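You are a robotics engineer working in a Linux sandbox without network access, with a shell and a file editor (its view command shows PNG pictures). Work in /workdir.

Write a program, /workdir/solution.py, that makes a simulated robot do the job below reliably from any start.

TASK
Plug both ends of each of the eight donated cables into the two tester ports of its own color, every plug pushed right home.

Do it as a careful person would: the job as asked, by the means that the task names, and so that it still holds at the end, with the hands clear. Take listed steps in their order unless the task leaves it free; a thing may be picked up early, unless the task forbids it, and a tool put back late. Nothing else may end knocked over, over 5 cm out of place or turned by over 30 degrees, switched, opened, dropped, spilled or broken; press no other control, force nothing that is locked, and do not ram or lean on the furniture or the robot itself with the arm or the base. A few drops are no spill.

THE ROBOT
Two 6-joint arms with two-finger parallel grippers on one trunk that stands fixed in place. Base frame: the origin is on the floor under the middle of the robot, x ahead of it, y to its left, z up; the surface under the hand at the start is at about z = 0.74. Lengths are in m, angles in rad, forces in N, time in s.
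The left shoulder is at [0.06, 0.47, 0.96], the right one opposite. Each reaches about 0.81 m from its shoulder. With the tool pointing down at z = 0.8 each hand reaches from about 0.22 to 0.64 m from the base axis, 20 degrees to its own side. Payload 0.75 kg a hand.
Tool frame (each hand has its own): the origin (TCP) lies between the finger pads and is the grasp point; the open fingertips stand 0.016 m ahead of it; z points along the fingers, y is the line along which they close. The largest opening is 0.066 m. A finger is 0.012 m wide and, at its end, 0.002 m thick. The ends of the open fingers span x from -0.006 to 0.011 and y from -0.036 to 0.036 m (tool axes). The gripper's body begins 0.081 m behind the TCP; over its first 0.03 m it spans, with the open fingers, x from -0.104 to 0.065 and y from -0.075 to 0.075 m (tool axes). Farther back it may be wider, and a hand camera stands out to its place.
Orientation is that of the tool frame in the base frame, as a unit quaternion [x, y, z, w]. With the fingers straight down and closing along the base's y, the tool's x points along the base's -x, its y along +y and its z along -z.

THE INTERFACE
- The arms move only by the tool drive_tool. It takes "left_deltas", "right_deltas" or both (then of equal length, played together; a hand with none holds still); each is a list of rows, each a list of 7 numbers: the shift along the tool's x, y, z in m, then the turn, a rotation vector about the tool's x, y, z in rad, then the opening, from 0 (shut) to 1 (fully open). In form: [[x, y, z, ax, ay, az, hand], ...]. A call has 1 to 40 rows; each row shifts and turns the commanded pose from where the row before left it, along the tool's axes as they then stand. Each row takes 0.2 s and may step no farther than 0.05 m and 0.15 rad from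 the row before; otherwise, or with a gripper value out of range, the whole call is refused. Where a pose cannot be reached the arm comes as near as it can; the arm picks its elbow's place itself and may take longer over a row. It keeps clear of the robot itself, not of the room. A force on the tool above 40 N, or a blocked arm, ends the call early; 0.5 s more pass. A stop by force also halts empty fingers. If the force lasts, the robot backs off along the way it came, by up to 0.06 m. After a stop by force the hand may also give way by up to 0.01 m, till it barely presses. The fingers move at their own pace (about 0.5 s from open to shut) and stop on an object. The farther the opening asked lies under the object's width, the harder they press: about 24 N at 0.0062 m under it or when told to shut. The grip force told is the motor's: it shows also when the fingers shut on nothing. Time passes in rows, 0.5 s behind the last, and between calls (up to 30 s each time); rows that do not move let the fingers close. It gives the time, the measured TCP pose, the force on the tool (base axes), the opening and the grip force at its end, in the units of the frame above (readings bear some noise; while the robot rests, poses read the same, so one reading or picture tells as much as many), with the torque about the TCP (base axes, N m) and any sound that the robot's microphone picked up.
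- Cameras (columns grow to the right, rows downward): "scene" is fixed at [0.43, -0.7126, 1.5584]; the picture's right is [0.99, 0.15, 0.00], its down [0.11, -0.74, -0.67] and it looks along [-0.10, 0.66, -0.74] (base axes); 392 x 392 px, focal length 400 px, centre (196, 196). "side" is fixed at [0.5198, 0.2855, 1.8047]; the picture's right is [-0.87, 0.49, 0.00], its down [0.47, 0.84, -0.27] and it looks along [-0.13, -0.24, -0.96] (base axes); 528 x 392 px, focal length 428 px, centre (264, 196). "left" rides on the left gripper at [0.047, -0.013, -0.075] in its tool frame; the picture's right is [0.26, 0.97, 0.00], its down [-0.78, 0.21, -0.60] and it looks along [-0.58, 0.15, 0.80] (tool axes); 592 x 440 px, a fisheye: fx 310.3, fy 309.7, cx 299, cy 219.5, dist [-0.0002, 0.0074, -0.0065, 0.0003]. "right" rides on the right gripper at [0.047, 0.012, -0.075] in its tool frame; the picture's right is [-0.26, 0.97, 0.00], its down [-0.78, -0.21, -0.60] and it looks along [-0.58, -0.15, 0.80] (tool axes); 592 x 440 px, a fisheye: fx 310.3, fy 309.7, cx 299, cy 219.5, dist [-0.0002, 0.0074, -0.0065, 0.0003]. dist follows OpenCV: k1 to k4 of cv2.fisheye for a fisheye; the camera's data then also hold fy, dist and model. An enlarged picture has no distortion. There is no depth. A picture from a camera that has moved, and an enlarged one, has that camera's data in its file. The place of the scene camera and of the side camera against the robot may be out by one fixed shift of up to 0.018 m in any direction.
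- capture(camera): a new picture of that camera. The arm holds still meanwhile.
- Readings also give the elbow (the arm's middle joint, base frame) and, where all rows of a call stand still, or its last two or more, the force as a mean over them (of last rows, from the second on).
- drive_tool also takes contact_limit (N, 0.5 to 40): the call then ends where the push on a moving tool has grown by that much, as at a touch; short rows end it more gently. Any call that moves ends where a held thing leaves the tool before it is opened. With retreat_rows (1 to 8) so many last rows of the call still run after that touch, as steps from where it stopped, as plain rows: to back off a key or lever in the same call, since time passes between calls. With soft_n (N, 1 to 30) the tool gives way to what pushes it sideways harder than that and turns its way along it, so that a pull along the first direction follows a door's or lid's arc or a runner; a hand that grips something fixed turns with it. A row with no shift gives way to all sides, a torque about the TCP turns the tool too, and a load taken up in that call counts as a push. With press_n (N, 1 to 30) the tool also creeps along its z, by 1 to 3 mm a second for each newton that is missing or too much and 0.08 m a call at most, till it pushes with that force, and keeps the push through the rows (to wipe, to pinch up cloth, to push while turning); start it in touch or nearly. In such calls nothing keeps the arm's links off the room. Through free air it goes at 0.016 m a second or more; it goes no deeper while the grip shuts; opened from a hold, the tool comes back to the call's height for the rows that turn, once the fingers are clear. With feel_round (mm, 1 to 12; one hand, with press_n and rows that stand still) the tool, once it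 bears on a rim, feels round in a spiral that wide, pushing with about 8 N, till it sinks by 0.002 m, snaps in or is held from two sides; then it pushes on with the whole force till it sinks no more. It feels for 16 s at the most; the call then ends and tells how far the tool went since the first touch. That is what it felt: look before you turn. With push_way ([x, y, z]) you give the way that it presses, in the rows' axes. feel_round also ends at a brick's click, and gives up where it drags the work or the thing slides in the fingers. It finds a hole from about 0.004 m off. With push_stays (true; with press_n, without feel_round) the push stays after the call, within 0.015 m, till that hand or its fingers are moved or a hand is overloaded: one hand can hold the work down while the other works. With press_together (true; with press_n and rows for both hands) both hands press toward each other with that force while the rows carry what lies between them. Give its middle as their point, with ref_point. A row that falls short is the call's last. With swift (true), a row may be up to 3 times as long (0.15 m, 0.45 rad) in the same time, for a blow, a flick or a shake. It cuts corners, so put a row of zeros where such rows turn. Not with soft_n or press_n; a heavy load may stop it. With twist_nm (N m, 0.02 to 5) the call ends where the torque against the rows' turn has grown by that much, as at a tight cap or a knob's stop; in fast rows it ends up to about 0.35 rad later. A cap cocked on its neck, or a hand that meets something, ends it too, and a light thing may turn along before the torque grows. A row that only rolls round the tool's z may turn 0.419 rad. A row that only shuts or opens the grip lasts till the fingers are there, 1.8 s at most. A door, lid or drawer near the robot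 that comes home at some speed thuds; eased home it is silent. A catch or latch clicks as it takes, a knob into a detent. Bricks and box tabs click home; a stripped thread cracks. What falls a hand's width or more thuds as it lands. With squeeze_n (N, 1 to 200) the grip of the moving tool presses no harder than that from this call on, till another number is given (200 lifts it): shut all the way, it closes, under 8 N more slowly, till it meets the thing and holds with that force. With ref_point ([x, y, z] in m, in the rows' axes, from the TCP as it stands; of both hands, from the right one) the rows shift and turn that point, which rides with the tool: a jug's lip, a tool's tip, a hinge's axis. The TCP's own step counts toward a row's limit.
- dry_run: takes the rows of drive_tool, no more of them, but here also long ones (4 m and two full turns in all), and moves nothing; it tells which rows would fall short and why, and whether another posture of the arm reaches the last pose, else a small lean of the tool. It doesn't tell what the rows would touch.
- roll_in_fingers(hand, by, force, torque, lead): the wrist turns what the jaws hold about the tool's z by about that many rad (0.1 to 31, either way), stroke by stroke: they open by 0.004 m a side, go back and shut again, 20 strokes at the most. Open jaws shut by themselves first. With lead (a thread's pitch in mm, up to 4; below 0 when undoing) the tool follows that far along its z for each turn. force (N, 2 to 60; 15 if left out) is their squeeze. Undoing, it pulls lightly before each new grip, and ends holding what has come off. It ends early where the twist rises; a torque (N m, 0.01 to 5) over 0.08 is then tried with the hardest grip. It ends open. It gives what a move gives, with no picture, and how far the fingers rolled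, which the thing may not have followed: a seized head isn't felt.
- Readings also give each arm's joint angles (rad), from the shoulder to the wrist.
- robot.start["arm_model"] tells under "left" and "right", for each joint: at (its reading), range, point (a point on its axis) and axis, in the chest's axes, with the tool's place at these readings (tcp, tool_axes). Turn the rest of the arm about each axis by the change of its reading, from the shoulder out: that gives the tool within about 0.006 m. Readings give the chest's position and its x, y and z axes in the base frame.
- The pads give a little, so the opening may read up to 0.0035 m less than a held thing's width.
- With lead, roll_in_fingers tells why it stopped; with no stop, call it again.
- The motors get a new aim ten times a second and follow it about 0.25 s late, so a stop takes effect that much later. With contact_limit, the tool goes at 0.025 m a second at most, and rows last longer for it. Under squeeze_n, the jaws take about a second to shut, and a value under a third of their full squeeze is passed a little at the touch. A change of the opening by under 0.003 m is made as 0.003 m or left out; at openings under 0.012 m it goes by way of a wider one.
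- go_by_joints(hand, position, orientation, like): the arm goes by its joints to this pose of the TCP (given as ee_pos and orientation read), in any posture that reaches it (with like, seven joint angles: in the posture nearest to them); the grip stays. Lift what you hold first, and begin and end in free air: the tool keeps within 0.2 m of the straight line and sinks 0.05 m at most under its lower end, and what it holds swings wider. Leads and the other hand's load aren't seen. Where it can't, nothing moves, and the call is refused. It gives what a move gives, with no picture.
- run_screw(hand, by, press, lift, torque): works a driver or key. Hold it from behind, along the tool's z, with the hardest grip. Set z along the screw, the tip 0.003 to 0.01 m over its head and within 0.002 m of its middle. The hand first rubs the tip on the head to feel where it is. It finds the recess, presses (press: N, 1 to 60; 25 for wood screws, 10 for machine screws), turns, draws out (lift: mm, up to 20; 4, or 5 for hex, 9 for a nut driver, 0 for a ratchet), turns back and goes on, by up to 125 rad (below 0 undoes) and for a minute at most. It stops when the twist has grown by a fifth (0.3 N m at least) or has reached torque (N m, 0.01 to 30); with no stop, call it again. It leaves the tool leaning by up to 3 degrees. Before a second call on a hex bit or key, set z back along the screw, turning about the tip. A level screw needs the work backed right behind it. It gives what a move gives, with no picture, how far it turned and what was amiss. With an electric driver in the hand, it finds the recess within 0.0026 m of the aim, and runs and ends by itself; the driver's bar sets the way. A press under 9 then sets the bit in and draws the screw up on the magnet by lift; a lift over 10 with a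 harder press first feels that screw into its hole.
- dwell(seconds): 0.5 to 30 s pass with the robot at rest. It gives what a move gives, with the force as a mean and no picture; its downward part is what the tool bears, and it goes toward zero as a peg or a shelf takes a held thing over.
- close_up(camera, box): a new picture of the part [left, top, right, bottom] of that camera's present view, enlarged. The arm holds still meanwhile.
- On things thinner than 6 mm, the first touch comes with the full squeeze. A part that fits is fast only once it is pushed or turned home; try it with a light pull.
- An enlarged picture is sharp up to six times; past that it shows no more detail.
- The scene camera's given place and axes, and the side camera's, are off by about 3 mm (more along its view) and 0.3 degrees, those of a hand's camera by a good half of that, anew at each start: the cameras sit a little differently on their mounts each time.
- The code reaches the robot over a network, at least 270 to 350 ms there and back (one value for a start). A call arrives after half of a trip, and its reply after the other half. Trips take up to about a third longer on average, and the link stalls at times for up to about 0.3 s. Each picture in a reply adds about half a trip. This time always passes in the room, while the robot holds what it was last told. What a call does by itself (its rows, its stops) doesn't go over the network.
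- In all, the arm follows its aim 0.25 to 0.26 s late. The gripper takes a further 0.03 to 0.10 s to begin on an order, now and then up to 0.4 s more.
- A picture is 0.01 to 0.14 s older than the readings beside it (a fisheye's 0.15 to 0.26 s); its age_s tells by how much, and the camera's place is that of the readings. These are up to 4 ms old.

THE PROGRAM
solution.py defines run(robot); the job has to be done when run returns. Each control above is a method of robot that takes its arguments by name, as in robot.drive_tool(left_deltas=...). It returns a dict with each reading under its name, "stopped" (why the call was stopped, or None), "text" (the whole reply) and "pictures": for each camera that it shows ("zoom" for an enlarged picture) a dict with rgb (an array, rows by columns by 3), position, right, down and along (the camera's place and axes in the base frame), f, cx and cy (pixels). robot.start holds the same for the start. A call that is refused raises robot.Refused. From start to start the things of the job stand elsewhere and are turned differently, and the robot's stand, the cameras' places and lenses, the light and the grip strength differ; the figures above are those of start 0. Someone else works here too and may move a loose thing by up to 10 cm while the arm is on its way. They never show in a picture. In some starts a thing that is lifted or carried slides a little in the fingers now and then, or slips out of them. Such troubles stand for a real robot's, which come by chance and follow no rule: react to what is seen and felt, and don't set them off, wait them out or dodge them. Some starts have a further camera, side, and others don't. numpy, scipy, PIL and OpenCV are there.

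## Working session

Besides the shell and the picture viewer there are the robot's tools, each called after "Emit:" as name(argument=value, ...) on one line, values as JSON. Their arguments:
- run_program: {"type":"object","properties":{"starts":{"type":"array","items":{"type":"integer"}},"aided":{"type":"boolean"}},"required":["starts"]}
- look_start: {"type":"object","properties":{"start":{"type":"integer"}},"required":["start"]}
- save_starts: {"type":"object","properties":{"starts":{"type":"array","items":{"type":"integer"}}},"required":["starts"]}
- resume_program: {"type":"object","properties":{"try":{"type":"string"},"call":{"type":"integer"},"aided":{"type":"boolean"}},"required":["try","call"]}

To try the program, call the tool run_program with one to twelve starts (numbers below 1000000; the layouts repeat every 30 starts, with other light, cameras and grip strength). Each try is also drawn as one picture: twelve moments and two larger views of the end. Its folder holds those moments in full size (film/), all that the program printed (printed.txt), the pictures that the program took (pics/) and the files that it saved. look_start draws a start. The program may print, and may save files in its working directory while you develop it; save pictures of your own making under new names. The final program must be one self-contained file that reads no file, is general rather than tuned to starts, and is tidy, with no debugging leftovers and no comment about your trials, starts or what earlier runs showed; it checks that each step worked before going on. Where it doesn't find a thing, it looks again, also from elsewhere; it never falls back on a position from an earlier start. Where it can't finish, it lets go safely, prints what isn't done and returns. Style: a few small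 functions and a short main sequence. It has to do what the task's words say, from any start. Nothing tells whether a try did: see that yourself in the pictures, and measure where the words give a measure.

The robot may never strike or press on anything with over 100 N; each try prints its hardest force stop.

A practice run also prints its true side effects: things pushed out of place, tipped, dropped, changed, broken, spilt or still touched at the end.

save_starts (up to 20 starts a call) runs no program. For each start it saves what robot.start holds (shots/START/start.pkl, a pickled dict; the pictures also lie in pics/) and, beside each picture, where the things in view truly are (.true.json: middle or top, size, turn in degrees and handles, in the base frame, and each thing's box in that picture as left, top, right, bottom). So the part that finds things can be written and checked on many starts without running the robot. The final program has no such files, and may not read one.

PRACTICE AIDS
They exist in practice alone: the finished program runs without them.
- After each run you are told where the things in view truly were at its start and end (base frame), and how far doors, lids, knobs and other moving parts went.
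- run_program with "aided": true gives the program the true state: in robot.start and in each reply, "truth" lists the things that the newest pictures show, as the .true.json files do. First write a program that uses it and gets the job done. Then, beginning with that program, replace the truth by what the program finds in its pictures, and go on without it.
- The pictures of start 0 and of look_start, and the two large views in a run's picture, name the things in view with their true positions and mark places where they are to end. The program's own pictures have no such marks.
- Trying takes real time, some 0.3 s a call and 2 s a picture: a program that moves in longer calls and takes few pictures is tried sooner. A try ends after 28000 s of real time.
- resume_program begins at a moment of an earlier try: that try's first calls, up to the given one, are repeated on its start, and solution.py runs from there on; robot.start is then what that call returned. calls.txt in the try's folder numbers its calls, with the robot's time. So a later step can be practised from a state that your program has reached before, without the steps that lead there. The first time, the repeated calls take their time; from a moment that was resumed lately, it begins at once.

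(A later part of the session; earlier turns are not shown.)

```bash
cd /workdir && cat src/g_job.py src/y_dev.py
```

```text
# ---------------------------------------------------------------- the job

ORDER = (0, 1, 2, 7, 6, 5, 3, 4)
PORTS = [port for colour in range(8) for port in ports_of(colour)]


class Bench:
    """The two hands, the state of the ports and what was last seen on the table."""

    def __init__(self, robot):
        self.hands = [Hand(robot, "left"), Hand(robot, "right")]
        self.filled, self.snapped, self.pressed, self.home = set(), set(), set(), set()
        self.plugs, self.mirages, self.tables, self.efforts, self.begun = [], [], [], {}, set()

    def use(self, hand):
        for other in self.hands:
            if other is not hand and not other.parked:
                other.travel(self.parking(other))
                other.parked = True
        return hand

    def parking(self, hand):
        return tool_pose([-0.2, self.middle() + 0.33 * hand.sign, 0.25])

    def hand_near(self, y):
        return self.hands[int(y < self.middle())]

    def middle(self):
        """Where the robot's middle plane meets the tester."""
        return np.mean([carry(hand.calibration.origin(), [0.4, 0, TABLE_Z])[1] for hand in self.hands])

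    def shut_lanes(self, but=None):
        return {port.colour for port in self.filled} - {but}

    def open_ports(self, colour):
        return [port for port in ports_of(colour) if port not in self.filled]

    def loose(self, colour):
        return [plug for plug in self.plugs if plug.colour == colour]


def calibrate(bench):
    """Each hand looks at the tester from several places, which shows how its arm's readings are off."""
    for hand in bench.hands:
        bench.use(hand)
        for x, y, z, yaw in ((-0.25, 0.3, 0.2, 0), (-0.25, 0.18, 0.18, 0.26), (-0.25, 0.05, 0.18, -0.17),
                             (-0.13, 0.1, 0.11, 0.17), (-0.12, 0.28, 0.1, -0.17)):
            hand.travel(tool_pose([x, bench.middle() + hand.sign * y, z], hand.sign * yaw, 0.3))
            hand.look()


def overlaps(plug, others):
    """Whether one of the others, of the same colour, takes up the same place."""
    return any(other.colour == plug.colour and np.all(abs(inverse(other.where) @ plug.where)[:2, 3] < (0.024, 0.011))
               for other in others)


def survey(bench, colour):
    """Finds the loose plugs around a colour's ports, looking farther afield till that colour's are all seen."""
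    bench.tables, sightings = [], []
    lane = np.clip(panel_y(colour), -0.28, 0.28)
    for count, (x, aside) in enumerate(((-0.25, 0), (-0.15, 0), (-0.2, 0.12), (-0.2, -0.12), (-0.2, 0.3), (-0.2, -0.3))):
        y = np.clip(lane + aside, -0.38, 0.38)
        hand = bench.use(bench.hand_near(y))
        hand.opening = FULL_OPENING
        hand.travel(min((tool_pose([x, y, 0.19], 0, tilt) for tilt in ALL_TILTS[3:7]), key=lambda tool: hand.effort(tool) // 35))
        bench.tables.append(TableMap(hand.look()))
        sightings += [(score, Plug(c, PORT_KINDS[c][0], where)) for c in range(8) if bench.open_ports(c)
                      for score, where in spot_plugs(bench.tables[-1], c) if abs(where[1, 3] - y) < 0.25]
        bench.plugs = []
        for score, plug in sorted(sightings, key=lambda sighting: -sighting[0]):
            if (score > (1.0 if count < 3 else 0.85) and len(bench.loose(plug.colour)) < len(bench.open_ports(plug.colour))
                    and not overlaps(plug, bench.plugs + bench.mirages)):
                bench.plugs.append(plug)
        if count and len(bench.loose(colour)) == len(bench.open_ports(colour)):
            break
    print(" survey", count + 1, *["%s(%d %d %d)" % (COLOURS[p.colour][:3], *(1000 * p.where[:2, 3]), np.degrees(heading(p.where))) for p in sorted(bench.plugs, key=lambda p: p.colour) if abs(p.where[1, 3] - lane) < 0.2])  #DEV


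def free_places(bench, plug, wish, shut_lanes):
    """Places where a plug can be laid down, the best first."""
    points = np.mgrid[BACK_X - 0.01:-0.09:0.01, -0.42:0.421:0.01].reshape(2, -1).T
    cost = np.linalg.norm(points - wish, axis=1)
    for table in bench.tables:
        others = cv2.blur((table.things & (table.labels != plug.colour)).astype(np.float32), (33, 45))
        cost += 0.3 * table.read(others, points) / len(bench.tables)
    for colour in shut_lanes:
        cost[np.any([in_lane(points + margin, colour) for margin in ((0.02, 0), (0, 0.012), (0, -0.012))], axis=0)] = np.inf
    for other in bench.plugs:
        if not overlaps(other, [plug]):
            cost[np.all(abs(points - other.where[:2, 3]) < (0.055, 0.033), axis=1)] = np.inf
    return [pose([*points[i], plug.kind.height / 2]) for i in np.argsort(cost)[:150] if cost[i] < np.inf]


def inserter(bench, where, port, lenience=0):
    """The hand that can take a plug from there and push it into the port with ease, if there is one."""
    hand, ease = best((hand, -plan_insertion(hand, where, bench.efforts[hand.side, port])[0]) for hand in bench.hands)
    easiest = min(min(bench.efforts[hand.side, port])[0] for hand in bench.hands)
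    return hand if -ease < (1.2 + 0.3 * lenience) * max(31, easiest + 3) else None


def relocate(bench, plug, wish, shut_lanes, port=None):
    """Lays a plug down near the wished place; with a port, where it can be taken to that port from.

    One that points back at the robot is taken end for end, and only turned part of the way.
    """
    backward = abs(heading(plug.where)) > 2.1
    flip = pose(rotation=turn("z", np.pi * backward))
    hand = bench.use(min(bench.hands, key=lambda hand: min(plan_handling(hand, plug.where @ flip)[0], 90)
                         + min(plan_handling(hand, pose([*wish, 0.006]))[0], 45)))
    plug, table = inspect(hand, plug)
    along, places = 0 if backward else plan_grip(table, plug), free_places(bench, plug, wish, shut_lanes)
    handy = (place for place in places[:40] if port is None or all(
        inserter(bench, place @ twist([-0.012, 0, 0, 0, 0, yaw]), port) for yaw in (-0.2, 0.2)))
    turned = [place @ twist([0, 0, 0, 0, 0, share * heading(plug.where)]) @ flip for share in (0.5, 0.7) for place in places[:40:2]]
    plug = plug._replace(where=plug.where @ flip)
    if plan_handling(hand, plug.where, None, along)[0] >= 90:
        raise Setback("the plug is out of reach")
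    for place in turned if backward else chain(handy, places, turned):
        if min(hand.effort(grip_pose(place, tilt)) for tilt in ALL_TILTS[1::2]) < 40:
            effort, tilt, skew = plan_handling(hand, plug.where, place, along)
            if effort < 90:
                print("  to", fmt(place)[[0, 1, 5]], hand.side, "tilt %d skew %d" % (np.degrees(tilt), np.degrees(skew)))  #DEV
                pick(hand, plug, table, tilt, skew, along)
                return lay(hand, place, bench.shut_lanes(plug.colour))
    raise Setback("there is no place to lay the plug")


def retreat(bench, plug):
    """The place behind the lanes where a plug can go without running into its twin, which follows along its own cable."""
    wish = np.array([BACK_X, plug.where[1, 3]])
    for twin in bench.loose(plug.colour):
        now, then = carry(inverse(twin.where), [plug.where[:3, 3], [*wish, 0]])[:, 1]
        if twin is not plug and abs(heading(twin.where)) < 0.9:
            wish[1] += np.sign(now) * np.clip(0.04 - np.sign(now) * then, 0, 0.06)
    return wish


def plug_in(bench, plug, port, tried):
    """Takes a plug to its port, or first to where a hand can do that."""
    hand, along = inserter(bench, plug.where, port, tried[port]), ON_BODY
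    if hand:
        plug, table = inspect(bench.use(hand), plug)
        port = port if plug.kind == port_kind(port) else Port(port.colour, -port.side)
        along = plan_grip(table, plug)
    if not hand or not inserter(bench, plug.where, port, tried[port] + 0.2) or along == ON_SLEEVE:
        tried[port] += 1
        return relocate(bench, plug, (-0.14, port_pose(port)[1, 3]), bench.shut_lanes(plug.colour), port)
    effort, tilt, roll = plan_insertion(hand, plug.where, bench.efforts[hand.side, port])
    print("  insert", port, hand.side, "effort %.0f tilt %d roll %d" % (effort, np.degrees(tilt), np.degrees(roll)))  #DEV
    if port in bench.filled or effort == np.inf:
        raise Setback("the plug can't be taken to its port")
    pick(hand, plug, table, tilt, 0, along)
    insert(hand, port, roll, bench.shut_lanes(plug.colour))
    bench.filled.add(port)
    if hand.snapped:
        bench.snapped.add(port)


def can_wait_for(bench, colour, other):
    """Whether this cable's plugs get to their ports without crossing the other's lane."""
    side = np.sign(other - colour)
    return all(side * (plug.where[1, 3] - panel_y(other)) > LANE_HALF for plug in bench.loose(colour))


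def next_step(bench, colour, tried):
    """Does the one thing that this cable needs next: makes room for it, or plugs one end in."""
    survey(bench, colour)
    outward = 1 if panel_y(colour) > 0 else -1
    mine = sorted(bench.loose(colour), key=lambda plug: -outward * plug.where[1, 3])
    port = max(bench.open_ports(colour), key=lambda port: outward * port.side)
    in_the_way = [plug for plug in bench.plugs if plug.colour != colour and in_lane(plug.where[:3, 3], colour)]
    if not mine:
        raise Setback("the plug can't be found")
    for other in (plug.colour for plug in in_the_way):
        if len(mine) == 2 and other not in bench.begun and can_wait_for(bench, colour, other):
            print(" wait for", COLOURS[other])  #DEV
            return plug_cable(bench, other)
    if in_the_way and tried["clearing"] < 5:
        tried["clearing"] += 1
        plug = max(in_the_way, key=lambda plug: plug.where[0, 3] - 2 * abs(retreat(bench, plug)[1] - plug.where[1, 3]))
        print(" clear", COLOURS[plug.colour])  #DEV
        return relocate(bench, plug, retreat(bench, plug), bench.shut_lanes() | {colour})
    if len(mine) == 2 and outward * (port_pose(port)[1, 3] - mine[1].where[1, 3]) < 0.025 and tried["spreading"] < 3:
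        tried["spreading"] += 1
        print(" spread")  #DEV
        room = 0.05 if colour + outward in bench.shut_lanes() else 0.08
        wish = (min(mine[1].where[0, 3], -0.1), port_pose(port)[1, 3] - outward * room)
        return relocate(bench, mine[1], wish, bench.shut_lanes(colour))
    plug_in(bench, mine[0], port, tried)


def review(bench, colour):
    """Sees which of a colour's ports have a plug and which of those are right home; gives the picture."""
    zoom = view_panel(bench.use(bench.hand_near(panel_y(colour))), colour)
    for port in ports_of(colour):
        where, share = fit_in_port([zoom], port, LEVEL_IN_PORT)
        print("  port", port.side, fmt(inverse(seated(port)) @ where), "share %.2f" % share)  #DEV
        short = port_kind(port).tip - tip_of(where, port)[0] if share > 0.14 else np.inf
        for record in (bench.filled, bench.home) + (bench.snapped, bench.pressed) * bool(short > 0.0025):
            record.discard(port)
        if short < np.inf:
            bench.filled.add(port)
        if port in bench.snapped or (port in bench.pressed and short < 0.0015 and abs(heading(where)) < 0.06):
            bench.home.add(port)
    return zoom


def finish(bench, port, zoom):
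    """Presses a plug home that is only part of the way in."""
    hand = bench.use(min(bench.hands, key=lambda hand: min(bench.efforts[hand.side, port])))
    press_home(hand, port, zoom)
    (bench.snapped if hand.snapped else bench.pressed).add(port)


def put_down(bench, hand):
    """Draws the held plug back from the tester and lays it at a free place."""
    back = shifted(hand.pose, FORWARD * min(0, -0.08 - hand.pose[0, 3]))
    hand.move(back, stride=0.01)
    where, shut_lanes = hand.pose @ hand.held, bench.shut_lanes(hand.plug.colour)
    places = free_places(bench, hand.plug, (-0.14, where[1, 3]), shut_lanes)[::3]
    lay(hand, next((place for place in places if hand.effort(place @ inverse(hand.held)) < 60), at_height(where, 0.007)), shut_lanes)


def recover(bench):
    """Sets down whatever a hand still holds and takes the hands up out of the way."""
    for hand in bench.hands:
        for attempt in range(4):
            try:
                if hand.plug and hand.width > 0.002 and attempt < 2:
                    put_down(bench, hand)
                if attempt < 3 and (hand.pose[2, 3] < TRAVEL_Z - 0.02 or not hand.opening):
                    let_go(hand)
                if attempt > 1 or hand.angles[4] < 0 or abs(hand.angles[3]) > 1.7 or distance(hand.aim, hand.read) > 0.025:
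                    hand.straighten(bench.parking(hand))
                break
            except (Setback, hand.robot.Refused) as reason:
                print("  recover", reason)  #DEV


def survives(bench, step, *arguments):
    """Does a step; if that goes wrong, it frees the hands and tells so."""
    try:
        step(bench, *arguments)
    except Mirage as mirage:
        print("  MIRAGE")  #DEV
        bench.mirages.append(mirage.args[0])
    except (Setback, bench.hands[0].robot.Refused) as reason:
        print("  SETBACK", reason)  #DEV
        recover(bench)
        return False
    return True


def advance(bench, colour, tried, unsure):
    """Checks on a cable's ports where that is due, and does what is needed next."""
    print(COLOURS[colour], "t=%d" % max(h.reply["time_s"] for h in bench.hands), mark(bench))  #DEV
    if unsure or not bench.open_ports(colour) or bench.filled.intersection(ports_of(colour)) - bench.snapped - bench.home:
        zoom = review(bench, colour)
        for port in ports_of(colour):
            if port in bench.filled - bench.home and tried["pressing", port] < 3:
                tried["pressing", port] += 1
                return finish(bench, port, zoom)
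    if bench.open_ports(colour):
        return next_step(bench, colour, tried)
    tried["all"] = 1


def plug_cable(bench, colour):
    """Works on one cable till both its plugs are seen to be home or too much has gone wrong.

    Tells whether there was nothing to do.
    """
    tried, unsure, bench.mirages = Counter(), colour in bench.shut_lanes(), []
    bench.begun.add(colour)
    for step in range(18):
        unsure = not survives(bench, advance, colour, tried, unsure)
        tried["setbacks"] += unsure
        if tried["all"] or tried["setbacks"] > 3:
            return step == 0
    return False


def run(robot):
    bench = Bench(robot)
    survives(bench, calibrate)
    bench.efforts = {(hand.side, port): port_efforts(hand, port) for hand in bench.hands for port in PORTS}
    for _ in range(LOG.get("rounds", 3)):
        bench.begun = set()
        if all([plug_cable(bench, colour) for colour in LOG.get("order", ORDER) if colour not in bench.begun]):
            break
    survives(bench, Bench.use, None)
    for port in PORTS:
        if port not in bench.home:
            print(f"Not done: the {COLOURS[port.colour]} plug in the {'left' if port.side > 0 else 'right'} port isn't home.")


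# DEV
import pickle, time
np.set_printoptions(precision=2, suppress=True, linewidth=200)
LOG = {"pics": {}, "calls": 0, "t0": time.time()}


def fmt(T):
    return np.round(np.r_[T[:3, 3] * 1000, np.degrees(Rotation.from_matrix(T[:3, :3]).as_euler("xyz"))], 1)


def mark(bench):
    robots = [h.robot for h in bench.hands]
    for h in bench.hands:
        h.robot = None
    tables, bench.tables = bench.tables, []
    views = [h.view for h in bench.hands]
    import copy
    for h in bench.hands:
        h.view = copy.copy(h.view); h.view.rgb = None; h.reply = {k: v for k, v in h.reply.items() if k != "pictures"}
    state = pickle.dumps(bench)
    for h, v in zip(bench.hands, views):
        h.view = v
    bench.tables = tables
    for h, r in zip(bench.hands, robots):
        h.robot = r
    import zlib
    open("state_%d.z" % LOG["calls"], "wb").write(zlib.compress(state, 1))
    pickle.dump(LOG, open("log.pkl", "wb"))
    return "call %d real %d" % (LOG["calls"], time.time() - LOG["t0"])


class Counted:
    def __init__(self, robot):
        self.robot, self.start, self.Refused = robot, robot.start, robot.Refused

    def __getattr__(self, name):
        def call(**kw):
            LOG["calls"] += 1
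            return getattr(self.robot, name)(**kw)
        return call


def logged(method):
    def wrapped(hand, *args):
        view = method(hand, *args)
        LOG["pics"][LOG["calls"]] = dict(pose=view.pose, tool=hand.pose, gains=view.gains, side=hand.side, kind=method.__name__, args=args)
        return view
    return wrapped


def draw(kind, *wheres):
    LOG["pics"][max(LOG["pics"])]["draw"] = [(kind, w, c) for w, c in zip(wheres[::-1], ((0, 255, 255), (255, 0, 255)))]


_drive = Hand.drive


def drive(hand, steps, **options):
    before = hand.angles
    out = _drive(hand, steps, **options)
    LOG.setdefault("drives", []).append(dict(call=LOG["calls"], side=hand.side, before=before, aim=hand.chain.solve(hand.aim, hand.angles)[0],
        angles=hand.angles, wrench=hand.wrench, held=hand.held, plug=hand.plug, snapped=hand.snapped, options=options, rows=len(steps), t=hand.reply["time_s"], real=time.time(), pose=hand.pose, width=hand.width, stopped=out))
    return out


Hand.drive = drive
Hand.look, Hand.look_at = logged(Hand.look), logged(Hand.look_at)
_run = run


def run(robot):
    try:
        _run(Counted(robot))
    finally:
        print("cpu %d" % time.process_time())
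        print((" " * 100 + "\n") * 40)
        pickle.dump(LOG, open("log.pkl", "wb"))
```

```bash
cd /workdir && cat src/b_tester.py src/c_plug.py src/c_spot.py
```

```text
# ---------------------------------------------------------------- the tester

def face_edges():
    """Points on the face's printed edges, their bright-to-dark directions and the colour of the bright side."""
    rows = []

    def rectangle(y, half, sign, colour, corner):
        for side in (-1, 1):
            rows.extend((y + t, PORT_Z + side * half[1], 0, side * sign, colour)
                        for t in np.arange(corner - half[0], half[0] - corner + 1e-4, 0.0035))
            rows.extend((y + side * half[0], PORT_Z + t, side * sign, 0, colour)
                        for t in np.arange(corner - half[1], half[1] - corner + 1e-4, 0.0025))

    for colour in range(8):
        rectangle(panel_y(colour), PANEL_HALF, 1, colour, 0.0057)
        for side in (-1, 1):
            rectangle(panel_y(colour) + side * PORT_OFFSET, BEZEL_HALF, -1, colour, 0.0039)
    for y in np.arange(-0.37, 0.371, 0.005):
        rows += [(y, FACE_BOTTOM, 0, 1, GREY), (y, FACE_TOP, 0, -1, GREY)]
    rows = np.array(rows)
    flat = np.zeros((len(rows), 1))
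    colours = np.where(rows[:, 4] == WHITE, GREY, rows[:, 4]).astype(int)
    return np.hstack([flat, rows[:, :2]]), np.hstack([flat, rows[:, 2:4]]), colours


FACE_POINTS, FACE_NORMALS, FACE_COLOURS = face_edges()


def match_face(view, reach):
    """Looks up to reach pixels either side of each model edge for the real one."""
    pixels = view.project(FACE_POINTS)
    along = view.project(FACE_POINTS + 1e-4 * np.cross(FACE_NORMALS, (1, 0, 0))) - pixels
    across = view.project(FACE_POINTS + 1e-4 * FACE_NORMALS) - pixels
    normals = unit(along[:, ::-1] * (1, -1))
    scale = np.sum(normals * across, axis=1) * 10
    normals *= np.sign(scale)[:, None]
    index = np.flatnonzero(view.inside(pixels, 4) & (abs(scale) > 0.3))
    if not len(index):
        return index, np.zeros((0, 2)), np.zeros((0, 2))
    offsets = np.arange(-reach - 4, reach + 4.1, 0.5)
    profile = view.sample(pixels[index, None] + normals[index, None] * offsets[:, None])
    value = profile.max(2)
    strength, place = find_steps(value, 3)
    bright, dark = np.roll(value, 5, 1), np.roll(value, -5, 1)
    labels = np.roll(classify(profile), 5, 1)
    strength *= (labels == FACE_COLOURS[index, None]) & (bright > 1.4 * dark) & (dark > 0.02)
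    strength *= abs(offsets) <= reach
    best = np.argmax(np.minimum(strength, 0.1) * (1 - 0.3 * abs(offsets) / reach) + 0.02 * strength, axis=1)
    rows = np.arange(len(index))
    found = strength[rows, best] > 0.03
    index, shift = index[found], offsets[0] + 0.5 * place[rows, best][found]
    return index, pixels[index] + normals[index] * shift[:, None], normals[index]


def snap_face(view, reach):
    """Turns the view by up to reach pixels so that the panels' colours lie inside their model edges."""
    panel = abs(FACE_POINTS[:, 2] - PORT_Z) < 0.03
    bright = view.project((FACE_POINTS - 0.0025 * FACE_NORMALS)[panel])
    dark = view.project((FACE_POINTS + 0.0025 * FACE_NORMALS)[panel])
    seen = view.inside(bright, -reach) & (np.linalg.norm(bright - dark, axis=1) > 1.5)
    labels = np.pad(classify(view.rgb), 3 * reach + 200, constant_values=DARK)
    shifts = np.stack(np.meshgrid(*[np.arange(-reach, reach + 1, 2)] * 2), -1).reshape(-1, 2)

    def shows(pixels):
        at = np.clip(np.rint(pixels[seen]), -2 * reach - 190, view.size + 2 * reach + 190).astype(int)
        at = at[None] + shifts[:, None] + 3 * reach + 200
        return labels[at[..., 1], at[..., 0]] == FACE_COLOURS[panel][seen]

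    score = (shows(bright) & ~shows(dark)) @ np.where(FACE_COLOURS[panel][seen] == GREY, 0.4, 1)
    du, dv = shifts[np.argmax(score * (1 - 0.2 * np.linalg.norm(shifts, axis=1) / reach))] / view.focal
    view.pose = view.pose @ twist([0, 0, 0, dv, -du, 0])


def track_face(view, expected, prior, reaches):
    """Fits the view's pose to the face, as a step from the expected pose.

    Gives the step, its covariance, and how many coloured edge points agree with it.
    """
    step, doubt, agree = untwist(inverse(expected) @ view.pose), prior, 0
    for reach in reaches:
        index, pixels, normals = match_face(view, reach)
        if len(index) < 12:
            return step, prior, 0

        def residuals(x):
            return np.sum((view.project(FACE_POINTS[index], expected @ twist(x)) - pixels) * normals, axis=1)

        step, doubt = robust_fit(residuals, prior, max(0.25 * reach, 0.7), step)
        view.pose = expected @ twist(step)
        agree = np.sum((abs(residuals(step)) < 0.8) & (FACE_COLOURS[index] != GREY))
    return step, doubt, agree


def search_tester(view):
    """Candidate poses of the tester in the base frame, best first, from the colours of its panels and top strips."""
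    points, colours = [], []
    for colour in (c for c in range(8) if c != WHITE):
        y = panel_y(colour)
        points += [(0, y + dy, PORT_Z + dz) for dy, dz in ((0, 0), (-0.03, 0.014), (0.03, -0.014))]
        points += [(0.016, y + dy, FACE_TOP) for dy in (-0.03, 0, 0.03)]
        colours += [colour] * 6
    labels = classify(view.rgb)
    maps = np.array([cv2.GaussianBlur((labels == c).astype(np.float32), (0, 0), 2.5) for c in range(8)])
    maps = np.minimum(maps, 0.5)
    shifts = np.stack(np.meshgrid(np.arange(0.36, 0.76, 0.007), np.arange(-0.3, 0.3, 0.01),
                                  TABLE_Z + np.array([-0.02, 0, 0.02])), -1).reshape(-1, 3)
    found = []
    for yaw in np.radians(np.arange(-24, 25, 3)):
        pixels = view.project((np.array(points) @ turn("z", yaw).T)[None] + shifts[:, None])
        column, row = np.moveaxis(np.clip(np.rint(pixels), 0, view.size - 1).astype(int), -1, 0)
        score = (maps[colours, row, column] * view.inside(pixels)).sum(1)
        found.append((score.max(), pose(shifts[score.argmax()], turn("z", yaw))))
    return [where for _, where in sorted(found, key=lambda item: -item[0])[:4]]


def locate_tester(view):
    """Sets the view's pose with no prior knowledge; gives the number of edge points that agree."""
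    results = []
    for where in search_tester(view):
        view.pose = inverse(where) @ view.read
        agree = track_face(view, view.pose, spread([0.02] * 3, [0.05] * 3), (8, 6, 4, 3, 2, 2))[2]
        results.append((agree, view.pose))
    agree, view.pose = max(results, key=lambda item: item[0])
    return agree


# ---------------------------------------------------------------- plugs

Kind = namedtuple("Kind", "name round width height tip")
USB_A = Kind("USB-A", False, 0.017, 0.0109, 0.009)
USB_C = Kind("USB-C", False, 0.014, 0.0102, 0.006)
NETWORK = Kind("network", False, 0.015, 0.0138, 0.013)
VIDEO = Kind("video", False, 0.021, 0.0118, 0.009)
SMALL_JACK = Kind("small jack", True, 0.0122, 0.0122, 0.014)
LARGE_JACK = Kind("large jack", True, 0.0147, 0.0147, 0.030)
BARREL = Kind("barrel", True, 0.0128, 0.0128, 0.010)
PORT_KINDS = ((USB_A, USB_C), (NETWORK,) * 2, (SMALL_JACK,) * 2, (VIDEO,) * 2,
              (LARGE_JACK,) * 2, (USB_C,) * 2, (BARREL,) * 2, (USB_A, BARREL))
HALF_BODY, SLEEVE_LENGTH, CORNER = 0.014, 0.012, 0.0019


def ring(x, radius, count=32):
    angles = np.arange(count) * 2 * np.pi / count
    return np.c_[np.full(count, x), radius * np.cos(angles), radius * np.sin(angles)]


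def body_points(kind):
    """Points whose hull is the plug's body; the origin is its middle, x points to the tip."""
    core = np.array([HALF_BODY, kind.width / 2, kind.height / 2]) - CORNER
    if kind.round:
        front = [ring(core[0] + CORNER * np.sin(a), core[1] + CORNER * np.cos(a)) for a in np.linspace(0, np.pi / 2, 4)]
        return np.vstack(front + [ring(-0.0123, kind.width / 2), ring(-HALF_BODY, core[1])])
    eighth = unit(np.array([(i, j, 4 - i - j) for i in range(5) for j in range(5 - i)], float))
    signs = np.array([(i, j, k) for i in (-1, 1) for j in (-1, 1) for k in (-1, 1)])
    return ((core + CORNER * eighth)[None] * signs[:, None]).reshape(-1, 3)


SLEEVE = np.vstack([ring(-HALF_BODY, 0.0044, 12), ring(-HALF_BODY - SLEEVE_LENGTH, 0.0028, 12)])


def outline(view, kind, where, count=120):
    """Evenly spaced points of the body's silhouette: in the plug's frame, in the picture, and their outward normals."""
    points = body_points(kind)
    pixels = view.project(carry(where, points))
    hull = cv2.convexHull(pixels.astype(np.float32), returnPoints=False)[:, 0]
    hull = np.r_[hull, hull[0]]
    sides = np.diff(pixels[hull], axis=0)
    run = np.r_[0, np.cumsum(np.linalg.norm(sides, axis=1))]
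    at = (np.arange(count) + 0.5) * run[-1] / count
    points = np.transpose([np.interp(at, run, axis) for axis in points[hull].T])
    normals = unit(sides[np.searchsorted(run, at) - 1][:, ::-1] * (1, -1))
    pixels = view.project(carry(where, points))
    normals *= np.sign(np.sum(normals * (pixels - pixels.mean(0)), axis=1))[:, None]
    sleeve = cv2.convexHull(view.project(carry(where, SLEEVE)).astype(np.float32))
    free = np.array([cv2.pointPolygonTest(sleeve, (float(u), float(v)), True) < -0.008 * run[-1] for u, v in pixels])
    keep = free & view.inside(pixels, 3)
    return points[keep], pixels[keep], normals[keep]


def colour_signal(rgb, colour):
    """How strongly each pixel shows the given cable colour."""
    if colour == WHITE:
        return 2 * rgb.min(-1) - rgb.max(-1)
    pure = cv2.cvtColor(np.float32([[[HUES[colour], 1, 1]]]), cv2.COLOR_HSV2RGB)[0, 0]
    axis = unit(pure - pure.mean())
    chroma = rgb - rgb.mean(-1, keepdims=True)
    along = chroma @ axis
    return along - 2 * np.maximum(abs(chroma @ np.cross(axis, unit(np.ones(3)))) - 0.15 * along, 0)


def match_outline(view, colour, kind, where, reach, part):
    """Finds the body's real edge within reach (m) of each silhouette point of that part: all, ends or rear."""
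    points, pixels, normals = outline(view, kind, where)
    if part != "all":
        across = unit(view.project(carry(where, points + (0, 1e-4, 0))) - pixels)
        clear = (points[:, 0] < -0.009) | (abs(np.sum(across * normals, axis=1)) < 0.5 if part == "ends" else points[:, 0] < -0.004)
        points, pixels, normals = points[clear], pixels[clear], normals[clear]
    if not len(points):
        return points, pixels, normals
    per_metre = view.focal[0] / np.linalg.norm(where[:3, 3] - view.pose[:3, 3])
    pace = max(0.5, per_metre * reach / 25)
    reach, width = max(reach * per_metre, 2), int(np.clip(2.5 / pace, 2, 4))
    offsets = np.arange(-reach - (width + 2) * pace, reach + (width + 2.5) * pace, pace)
    signal = colour_signal(view.sample(pixels[:, None] + normals[:, None] * offsets[:, None]), colour)
    strength, place = find_steps(ndimage.gaussian_filter1d(signal, 0.7 / pace, axis=1), width)
    level = np.percentile(signal[:, 0], 70)
    if colour == WHITE:
        strength *= np.roll(signal, width, 1) > 0.6 * level
    else:
        strength *= np.roll(signal, -2 * width, 1) < 0.6 * np.roll(signal, 2 * width, 1)
    best, rows = np.argmax(strength * (1 - 0.4 * abs(offsets) / reach), axis=1), np.arange(len(points))
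    found = strength[rows, best] > max(0.025, (0.05 if colour == WHITE else 0.15) * level)
    shift = offsets[0] + pace * place[rows, best]
    return points[found], (pixels + normals * shift[:, None])[found], normals[found]


def fit_plug(views, colour, kind, where, slack, reaches, part="all", pivot=0.0):
    """Moves a plug's pose, within slack (its own axes), onto its silhouettes; gives the pose and the share that agrees.

    It turns about the point at pivot on its axis. A seventh unknown lets the silhouette swell or shrink a little,
    as it does with light and blur.
    """
    step, share, hinge = np.zeros(7), 0.0, pose(pivot * np.eye(3)[0])
    scales = [view.focal[0] / distance(where, view.pose) for view in views]

    def moved(x):
        return where @ hinge @ twist(x) @ inverse(hinge)

    def residuals(x):
        return np.hstack([np.sum((view.project(carry(moved(x), points)) - pixels) * normals, axis=1) / scale + x[6]
                          for view, scale, (points, pixels, normals) in zip(views, scales, edges)])

    for reach in reaches:
        edges = [match_outline(view, colour, kind, moved(step), reach, part) for view in views]
        if sum(len(points) for points, _, _ in edges) < 12:
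            return where, 0.0
        step, _ = robust_fit(residuals, spread(slack, 5e-5), max(0.2 * reach, 0.7 / min(scales)), step)
        share = np.sum(abs(residuals(step)) < max(0.0003, 0.8 / min(scales))) / 120 / len(views)
    return moved(step), share


# ---------------------------------------------------------------- the table from above

class TableMap:
    """What a view shows on the table, as colour labels on a millimetre grid; rows run along x, columns along y."""

    ORIGIN, SHAPE = np.array([-0.42, -0.56]), (460, 1120)

    def __init__(self, view):
        x, y = np.indices(self.SHAPE) * 0.001 + self.ORIGIN[:, None, None]
        pixels = view.project(np.dstack([x, y, np.full(self.SHAPE, 0.006)]))
        rgb = view.sample(pixels)
        self.labels = classify(rgb)
        self.seen = view.inside(pixels) & ((x < -0.006) | (abs(y) > FACE_HALF_LENGTH + 0.01))
        light = cv2.GaussianBlur(rgb.min(2), (0, 0), 0.7)
        plain = ndimage.binary_erosion((self.labels == GREY) & self.seen, iterations=2)
        unshaded = cv2.morphologyEx(np.where(plain, light, 1), cv2.MORPH_CLOSE, np.ones((9, 9)))
        table = cv2.morphologyEx(unshaded, cv2.MORPH_OPEN, np.ones((41, 41)))
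        self.labels[(self.labels == GREY) & (light > 1.13 * table + 0.01)] = WHITE
        chroma = np.ptp(rgb, axis=2)
        self.labels[(self.labels == PINK) & (chroma < 0.5 * cv2.dilate(chroma, np.ones((5, 5))))] = GREY
        self.labels[~self.seen] = DARK
        self.things = self.labels < DARK

    def cells(self, points):
        return np.clip(np.rint((points[..., :2] - self.ORIGIN) * 1000), 0, np.array(self.SHAPE) - 1).astype(int)

    def erase(self, view, points):
        """Takes the hull of these points, as the view shows it, out of things."""
        corners = self.cells(view.hit(view.project(points), 0.006))[:, ::-1].astype(np.int32)
        mask = cv2.fillConvexPoly(np.zeros(self.SHAPE, np.uint8), cv2.convexHull(corners), 1)
        self.things &= ~ndimage.binary_dilation(mask, iterations=2)

    def read(self, grid, points):
        return grid[tuple(np.moveaxis(self.cells(points), -1, 0))]


def patch(x_range, y_range, mirror=False):
    points = np.mgrid[x_range[0]:x_range[1] + 0.1:2, y_range[0]:y_range[1] + 0.1:2].reshape(2, -1).T / 1000
    return np.vstack([points, points * (1, -1)]) if mirror else points


def spot_plugs(table, colour):
    """Rough poses of this colour's plugs, each with its score, best first."""
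    gaps = ndimage.label(table.labels != colour)[0]
    mine = ((gaps == 0) | (np.bincount(gaps.ravel()) < 400)[gaps]).astype(np.float32)
    bulk = cv2.GaussianBlur(mine, (0, 0), 4)
    evidence = cv2.GaussianBlur(np.maximum(mine, 0.4 * (table.labels != GREY), dtype=np.float32), (0, 0), 0.8)
    half = 500 * max(kind.width for kind in PORT_KINDS[colour])
    core = 500 * min(kind.width for kind in PORT_KINDS[colour]) // 1 - 1
    parts = ((patch((-11, 11), (-core, core)), 1), (patch((-11, 11), (half + 2, half + 4), True), -0.5),
             (patch((-24, -16), (-1, 1)), 0.3), (patch((-26, -19), (6, 8), True), -0.3),
             (patch((16, 20), (-4, 4)), -0.4))
    points = np.vstack([part for part, _ in parts])
    weights = np.hstack([np.full(len(part), weight / len(part)) for part, weight in parts])
    yaws, shifts = np.radians(np.arange(-180, 180, 7.5)), np.mgrid[-9:10:1.5, -9:10:1.5].reshape(2, -1).T / 1000
    turned = np.array([points @ turn("z", yaw)[:2, :2].T for yaw in yaws])
    peaks = np.argwhere((bulk > 0.5) & (bulk == cv2.dilate(bulk, np.ones((11, 11)))))
    lumpy = bulk - cv2.GaussianBlur(mine, (0, 0), 14)
    found = []
    for peak in peaks[np.argsort(-lumpy[tuple(peaks.T)])][:10] * 0.001 + table.ORIGIN:
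        score = table.read(evidence, peak + shifts[:, None, None] + turned) @ weights
        shift, yaw = np.unravel_index(score.argmax(), score.shape)
        found.append((score.max(), pose([*(peak + shifts[shift]), 0.006], turn("z", yaws[yaw]))))
    kept = []
    for score, where in sorted(found, key=lambda item: -item[0]):
        if score > 0.75 and where[0, 3] > TABLE_EDGE and all(distance(where, other) > 0.012 for _, other in kept):
            kept.append((score, where))
    return kept
```

```bash
cd /workdir && cat tools/sum.py tools/brief.py tools/drives.py tools/pics.py tools/maps.py tools/dev.py; python3 tools/sum.py 027 x | head -150; nproc; free -g; df -h /workdir
```

```text
import sys,glob,re
from collections import Counter
tot=Counter()
for d in sorted(glob.glob('/workdir/runs/%s*'%sys.argv[1])):
    L=open(d+'/printed.txt').read().splitlines(); call=0; col=''; ev=[]; c=Counter()
    for l in L:
        m=re.search(r'^(\w+) t=\d+ call (\d+) real (\d+)',l)
        if m: col,call,real=m.group(1),int(m.group(2)),int(m.group(3))
        if 'SETBACK' in l: ev.append("%s@%d:%s"%(col[:3],call,l.split('SETBACK ')[1][:34])); tot[l.split('SETBACK ')[1][:30]]+=1
        if 'MIRAGE' in l: ev.append("%s@%d:mirage"%(col[:3],call)); tot['mirage']+=1
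        for k in ('clear','spread','wait'):
            if l.startswith(' '+k): c[k]+=1
        if l.startswith('  to '): c['moves']+=1
        if l.startswith('  insert'): c['insert']+=1
        if l.startswith('  press width'): c['press']+=1
        if l.startswith('  push') and l.endswith('SNAP'): c['snap']+=1
    nd=[re.sub(r'Not done: the (\w+) plug in the (\w).*',r'\1-\2',l) for l in L if l.startswith('Not done')]
    print(d[-7:],"real",real,[l for l in L if l.startswith('cpu')],dict(c),"NOT DONE" if nd else "OK",*nd)
    if len(sys.argv)<3:
        out=[]
        for e in ev:
            if out and out[-1][0].split(':',1)[1]==e.split(':',1)[1] and out[-1][0][:3]==e[:3]: out[-1][1]+=1
            else: out.append([e,1])
        print("     ","; ".join(e+(" x%d"%n if n>1 else "") for e,n in out))
print(tot)
import sys,re,glob
f=sorted(glob.glob('/workdir/runs/%s*'%sys.argv[1]))[0]+'/printed.txt'
lo=int(sys.argv[2]) if len(sys.argv)>2 else 0; hi=int(sys.argv[3]) if len(sys.argv)>3 else 99999
skip=('fits','at grip','near') if len(sys.argv)<5 else ()
call=0
for l in open(f):
    l=l.rstrip()
    m=re.search(r'call (\d+) real',l)
    if m: call=int(m.group(1)); l=l[:l.index(' real')]
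    if not l or not lo<=call<=hi or l.strip().startswith(skip): continue
    if l.startswith('  push') and skip:
        t=l.split()[1:]
        if len(t)>7: l='  push '+' '.join(t[:2]+['..%d..'%len(t)]+t[-4:])
    print(re.sub(r'\s+',' ',l).replace('[ ','[').replace('Port(colour=','P(').replace('side=','')[:260])
"""usage: drives.py run lo hi"""
import sys; sys.path[:0]=['/workdir','/workdir/tools']
from dev import *
from core import *
def chains(run):
    import re
    s=int(re.search(r'start(\d+)',folder(run)).group(1))
    st=pickle.load(open('/workdir/shots/%d/start.pkl'%(s%30),'rb'))
    return {k:Chain(st,k) for k in ('left','right')}
def sensed(ch,d): return SAG-d['wrench']@ch[d['side']].forward(d['angles'])[1]/STIFFNESS
if __name__=='__main__':
    np.set_printoptions(precision=1,suppress=True,linewidth=220)
    L=log_of(sys.argv[1]); ch=chains(sys.argv[1])
    for d in L['drives']:
        if int(sys.argv[2])<=d['call']<=int(sys.argv[3]):
            print(d['call'],d['side'][0],d['rows'],'S' if 'soft_n' in d['options'] else 'F' if 'press_n' in d['options'] else '-',fmt(d['pose']),'q',np.round(d['angles'],2).tolist(),'lag',np.round(1000*(d['aim']-d['angles'])).astype(int),'sensed',np.round(1000*sensed(ch,d)).astype(int),'F',np.round(d['wrench'][:3]),'w%.1f'%(1000*d['width']),(d['stopped'] or '')[:50])
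"""usage: pics.py run first-last|a,b,c [zoom|full|all] [cols] [height] -> v/a.png"""
import sys; sys.path[:0]=['/workdir','/workdir/tools']
from dev import *
import core
P=pictures(sys.argv[1]); want=set()
for part in sys.argv[2].split(','):
    a=[int(x) for x in part.split('-')]; want|=set(range(a[0],a[-1]+1))
which=sys.argv[3] if len(sys.argv)>3 else 'all'; cols=int(sys.argv[4]) if len(sys.argv)>4 else 4; h=int(sys.argv[5]) if len(sys.argv)>5 else 300
ims=[]
for n,(f,e) in P.items():
    if n in want and (which=='all' or (which=='zoom')==('zoom' in f)):
        im=np.array(Image.open(f).convert('RGB')); k=h/im.shape[0]; im=cv2.resize(im,None,fx=k,fy=k,interpolation=cv2.INTER_AREA)
        for kind,where,col in e.get('draw',[]):
            for p in core.outline(view_of((f,e)),kind,where,60)[1]: cv2.circle(im,(int(p[0]*k),int(p[1]*k)),1,col,-1)
        cv2.putText(im,str(n),(3,15),0,0.5,(0,255,255),1); ims.append(im)
save(grid(ims,cols),'v/a.png'); print(len(ims))
"""usage: maps.py run calls [y0 y1] [cols] -> v/a.png: top views of full pictures"""
import sys; sys.path[:0]=['/workdir','/workdir/tools']
from dev import *
import core
P=pictures(sys.argv[1]); want=set()
for part in sys.argv[2].split(','):
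    a=[int(x) for x in part.split('-')]; want|=set(range(a[0],a[-1]+1))
y0,y1=(float(sys.argv[3]),float(sys.argv[4])) if len(sys.argv)>4 else (-450,450)
cols=int(sys.argv[5]) if len(sys.argv)>5 else 3
ims=[]; last=-9
for n,(f,e) in P.items():
    if n in want and e['kind']=='look' and abs(e['tool'][2,3]-0.19)<0.015 and e['tool'][0,3]<-0.235:
        v=view_of((f,e)); x,y=np.meshgrid(np.arange(20,-380,-1.)/1000,np.arange(y1,y0,-1.)/1000,indexing='ij')
        im=v.sample(v.project(np.dstack([x,y,0*x+0.004]))); im=(np.clip(im/np.percentile(im,99.5),0,1)*255).astype(np.uint8)
        for yy in range(int(np.ceil(y0/100))*100,int(y1),100): cv2.putText(im,str(yy),(int(y1-yy)-10,395),0,0.35,(0,255,255),1); cv2.line(im,(int(y1-yy),380),(int(y1-yy),386),(0,255,255))
        for xx in (100,200,300): cv2.line(im,(0,20+xx),(6,20+xx),(0,255,255))
        cv2.putText(im,str(n),(3,15),0,0.5,(0,255,255),1); ims.append(im)
save(grid(ims,cols),'v/a.png'); print(len(ims))
import json, numpy as np, cv2, glob, pickle
from PIL import Image
np.set_printoptions(precision=4,suppress=True,linewidth=170)
def load(path):
    path=path.replace('.png','')
    d=json.load(open(path+'.json')); d={k:(np.array(v) if isinstance(v,list) else v) for k,v in d.items()}
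    d['rgb']=np.array(Image.open(path+'.png').convert('RGB')); return d
def save(a,path,scale=1):
    a=np.asarray(a)
    if a.dtype!=np.uint8: a=np.clip(a*(255 if a.max()<=1.5 else 1),0,255).astype(np.uint8)
    if scale!=1: a=cv2.resize(a,None,fx=scale,fy=scale,interpolation=cv2.INTER_CUBIC if scale>1 else cv2.INTER_AREA)
    Image.fromarray(a).save(path)
def grid(ims,cols):
    ims=[np.dstack([i]*3) if i.ndim==2 else i for i in ims]
    h=max(i.shape[0] for i in ims); w=max(i.shape[1] for i in ims)
    M=np.zeros((h*((len(ims)+cols-1)//cols),w*cols,3),np.uint8)
    for k,i in enumerate(ims): M[(k//cols)*h:(k//cols)*h+i.shape[0],(k%cols)*w:(k%cols)*w+i.shape[1]]=i
    return M
class _U(pickle.Unpickler):
    def find_class(self, module, name):
        return super().find_class('core' if module.startswith('core') else module, name)
def unpickle(data):
    import io; return _U(io.BytesIO(data)).load()
def folder(run): return sorted(glob.glob('/workdir/runs/%s*'%run))[0]
def log_of(run): return unpickle(open(folder(run)+'/log.pkl','rb').read())
def pictures(run):
    """call number -> (file, log entry)"""
    run=sorted(glob.glob('/workdir/runs/%s*'%run))[0]
    log=unpickle(open(run+'/log.pkl','rb').read())
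    files=[f for f in sorted(glob.glob(run+'/pics/*.png'),key=lambda f:int(f.split('/')[-1].split('_')[0])) if not f.split('/')[-1].startswith('000_')]
    keys=sorted(log['pics'])
    if len(files)>len(keys)+3: files=files[-len(keys):]
    return {k:(f,log['pics'][k]) for k,f in zip(keys,files)}
def view_of(entry):
    import core
    f,e=entry; v=core.View(load(f),e['gains']); v.pose=e['pose']; return v
start31 real 2018 ['cpu 86'] {'clear': 7, 'moves': 12, 'insert': 16, 'snap': 16, 'spread': 2, 'wait': 1, 'press': 6} OK
start34 real 1904 ['cpu 70'] {'clear': 5, 'moves': 9, 'insert': 20, 'snap': 16, 'wait': 1, 'spread': 3, 'press': 1} OK
start35 real 2110 ['cpu 97'] {'clear': 5, 'moves': 11, 'insert': 16, 'snap': 15, 'spread': 3, 'wait': 1} NOT DONE orange-l
start36 real 2806 ['cpu 104'] {'clear': 6, 'moves': 10, 'insert': 27, 'snap': 14, 'spread': 2, 'wait': 1, 'press': 9} NOT DONE orange-l orange-r
start37 real 2286 ['cpu 88'] {'clear': 7, 'moves': 11, 'insert': 27, 'snap': 15, 'spread': 4, 'wait': 1} NOT DONE orange-l
start39 real 2326 ['cpu 117'] {'insert': 16, 'snap': 13, 'spread': 4, 'clear': 3, 'moves': 8} NOT DONE blue-l blue-r green-r
start40 real 2011 ['cpu 94'] {'clear': 6, 'moves': 9, 'insert': 17, 'snap': 15, 'wait': 1, 'spread': 3, 'press': 1} NOT DONE orange-l
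start41 real 2362 ['cpu 84'] {'clear': 6, 'moves': 10, 'insert': 20, 'snap': 16, 'spread': 4, 'press': 1, 'wait': 1} OK
start42 real 3276 ['cpu 122'] {'clear': 4, 'moves': 18, 'insert': 22, 'snap': 15, 'spread': 6, 'press': 15, 'wait': 1} NOT DONE white-r
start43 real 2111 ['cpu 76'] {'clear': 5, 'moves': 8, 'insert': 24, 'snap': 16, 'spread': 2, 'press': 1} OK
start44 real 2832 ['cpu 127'] {'clear': 11, 'moves': 12, 'insert': 21, 'snap': 16, 'wait': 1, 'spread': 3, 'press': 2} OK
start45 real 1765 ['cpu 71'] {'clear': 6, 'moves': 11, 'insert': 16, 'snap': 16, 'wait': 1, 'spread': 4, 'press': 2} OK
Counter({'the arm fell short': 50, "the plug can't be found": 38, 'the fingers met something': 10, 'the plug is out of reach': 9, 'there is no place to lay the p': 7, 'the fingers missed the plug': 4, "the fingers don't hold the plu": 3, 'stopped in row 18 (right hand)': 2, 'stopped in row 11 (right hand)': 2, 'stopped in row 18 (left hand):': 1, 'the plug has swung in the fing': 1, "the plug doesn't show in the f": 1})
2
               total        used        free      shared  buff/cache   available
Mem:               3           0           3           0           0           3
Swap:              0           0           0
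Filesystem      Size  Used Avail Use% Mounted on
/dev/vda        252G  4.3G   77G   6% /
```

```bash
cd /workdir && python3 tools/sum.py 027 | cut -c1-900
```

```text
start31 real 2018 ['cpu 86'] {'clear': 7, 'moves': 12, 'insert': 16, 'snap': 16, 'spread': 2, 'wait': 1, 'press': 6} OK
      blu@163:stopped in row 18 (left hand): the
start34 real 1904 ['cpu 70'] {'clear': 5, 'moves': 9, 'insert': 20, 'snap': 16, 'wait': 1, 'spread': 3, 'press': 1} OK
      pin@409:the plug has swung in the fingers; ora@903:the arm fell short x3
start35 real 2110 ['cpu 97'] {'clear': 5, 'moves': 11, 'insert': 16, 'snap': 15, 'spread': 3, 'wait': 1} NOT DONE orange-l
      blu@136:the fingers met something; gre@639:the plug is out of reach x3; ora@916:the arm fell short; ora@937:the plug can't be found x11
start36 real 2806 ['cpu 104'] {'clear': 6, 'moves': 10, 'insert': 27, 'snap': 14, 'spread': 2, 'wait': 1, 'press': 9} NOT DONE orange-l orange-r
      pur@469:stopped in row 18 (right hand): th; ora@892:the arm fell short x12
start37 real 2286 ['cpu 88'] {'clear': 7, 'moves': 11, 'insert': 27, 'snap': 15, 'spread': 4, 'wait': 1} NOT DONE orange-l
      blu@157:the fingers met something; ora@878:the arm fell short x12
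start39 real 2326 ['cpu 117'] {'insert': 16, 'snap': 13, 'spread': 4, 'clear': 3, 'moves': 8} NOT DONE blue-l blue-r green-r
      blu@98:there is no place to lay the plug x3; blu@137:the arm fell short; yel@207:the fingers don't hold the plug by; yel@227:the arm fell short; gre@748:the fingers met something; gre@767:the plug is out of reach; gre@784:the fingers met something x2; blu@943:the plug can't be found x4; gre@1021:the plug can't be found x4; blu@1104:the plug can't be found x4; gre@1182:the plug can't be found x4
start40 real 2011 ['cpu 94'] {'clear': 6, 'moves': 9, 'insert': 17, 'snap': 15, 'wait': 1, 'spread': 3, 'press': 1} NOT DONE orange-l
      blu@329:the arm fell short; ora@907:the arm fell short; ora@929:the plug can't be found x11
start41 real 2362 ['cpu 84'] {'clear': 6, 'moves': 10, 'insert': 20, 'snap': 16, 'spread': 4, 'press': 1, 'wait': 1} OK
      blu@142:the fingers met something x3; ora@1050:the arm fell short x4
start42 real 3276 ['cpu 122'] {'clear': 4, 'moves': 18, 'insert': 22, 'snap': 15, 'spread': 6, 'press': 15, 'wait': 1} NOT DONE white-r
      yel@363:the arm fell short; pur@534:stopped in row 18 (right hand): th; whi@559:the fingers don't hold the plug by; ora@1087:the arm fell short; whi@1337:the fingers missed the plug x2; whi@1376:the fingers met something; whi@1395:stopped in row 11 (right hand): th x2; whi@1531:the plug doesn't show in the finge; whi@1552:the fingers missed the plug x2
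start43 real 2111 ['cpu 76'] {'clear': 5, 'moves': 8, 'insert': 24, 'snap': 16, 'spread': 2, 'press': 1} OK
      ora@858:the arm fell short x8
start44 real 2832 ['cpu 127'] {'clear': 11, 'moves': 12, 'insert': 21, 'snap': 16, 'wait': 1, 'spread': 3, 'press': 2} OK
      yel@216:the fingers don't hold the plug by; gre@814:the plug is out of reach x4; ora@875:there is no place to lay the plug x4; gre@932:the plug is out of reach; ora@1105:the arm fell short x4
start45 real 1765 ['cpu 71'] {'clear': 6, 'moves': 11, 'insert': 16, 'snap': 16, 'wait': 1, 'spread': 4, 'press': 2} OK
      blu@288:the fingers met something
Counter({'the arm fell short': 50, "the plug can't be found": 38, 'the fingers met something': 10, 'the plug is out of reach': 9, 'there is no place to lay the p': 7, 'the fingers missed the plug': 4, "the fingers don't hold the plu": 3, 'stopped in row 18 (right hand)': 2, 'stopped in row 11 (right hand)': 2, 'stopped in row 18 (left hand):': 1, 'the plug has swung in the fing': 1, "the plug doesn't show in the f": 1})
```

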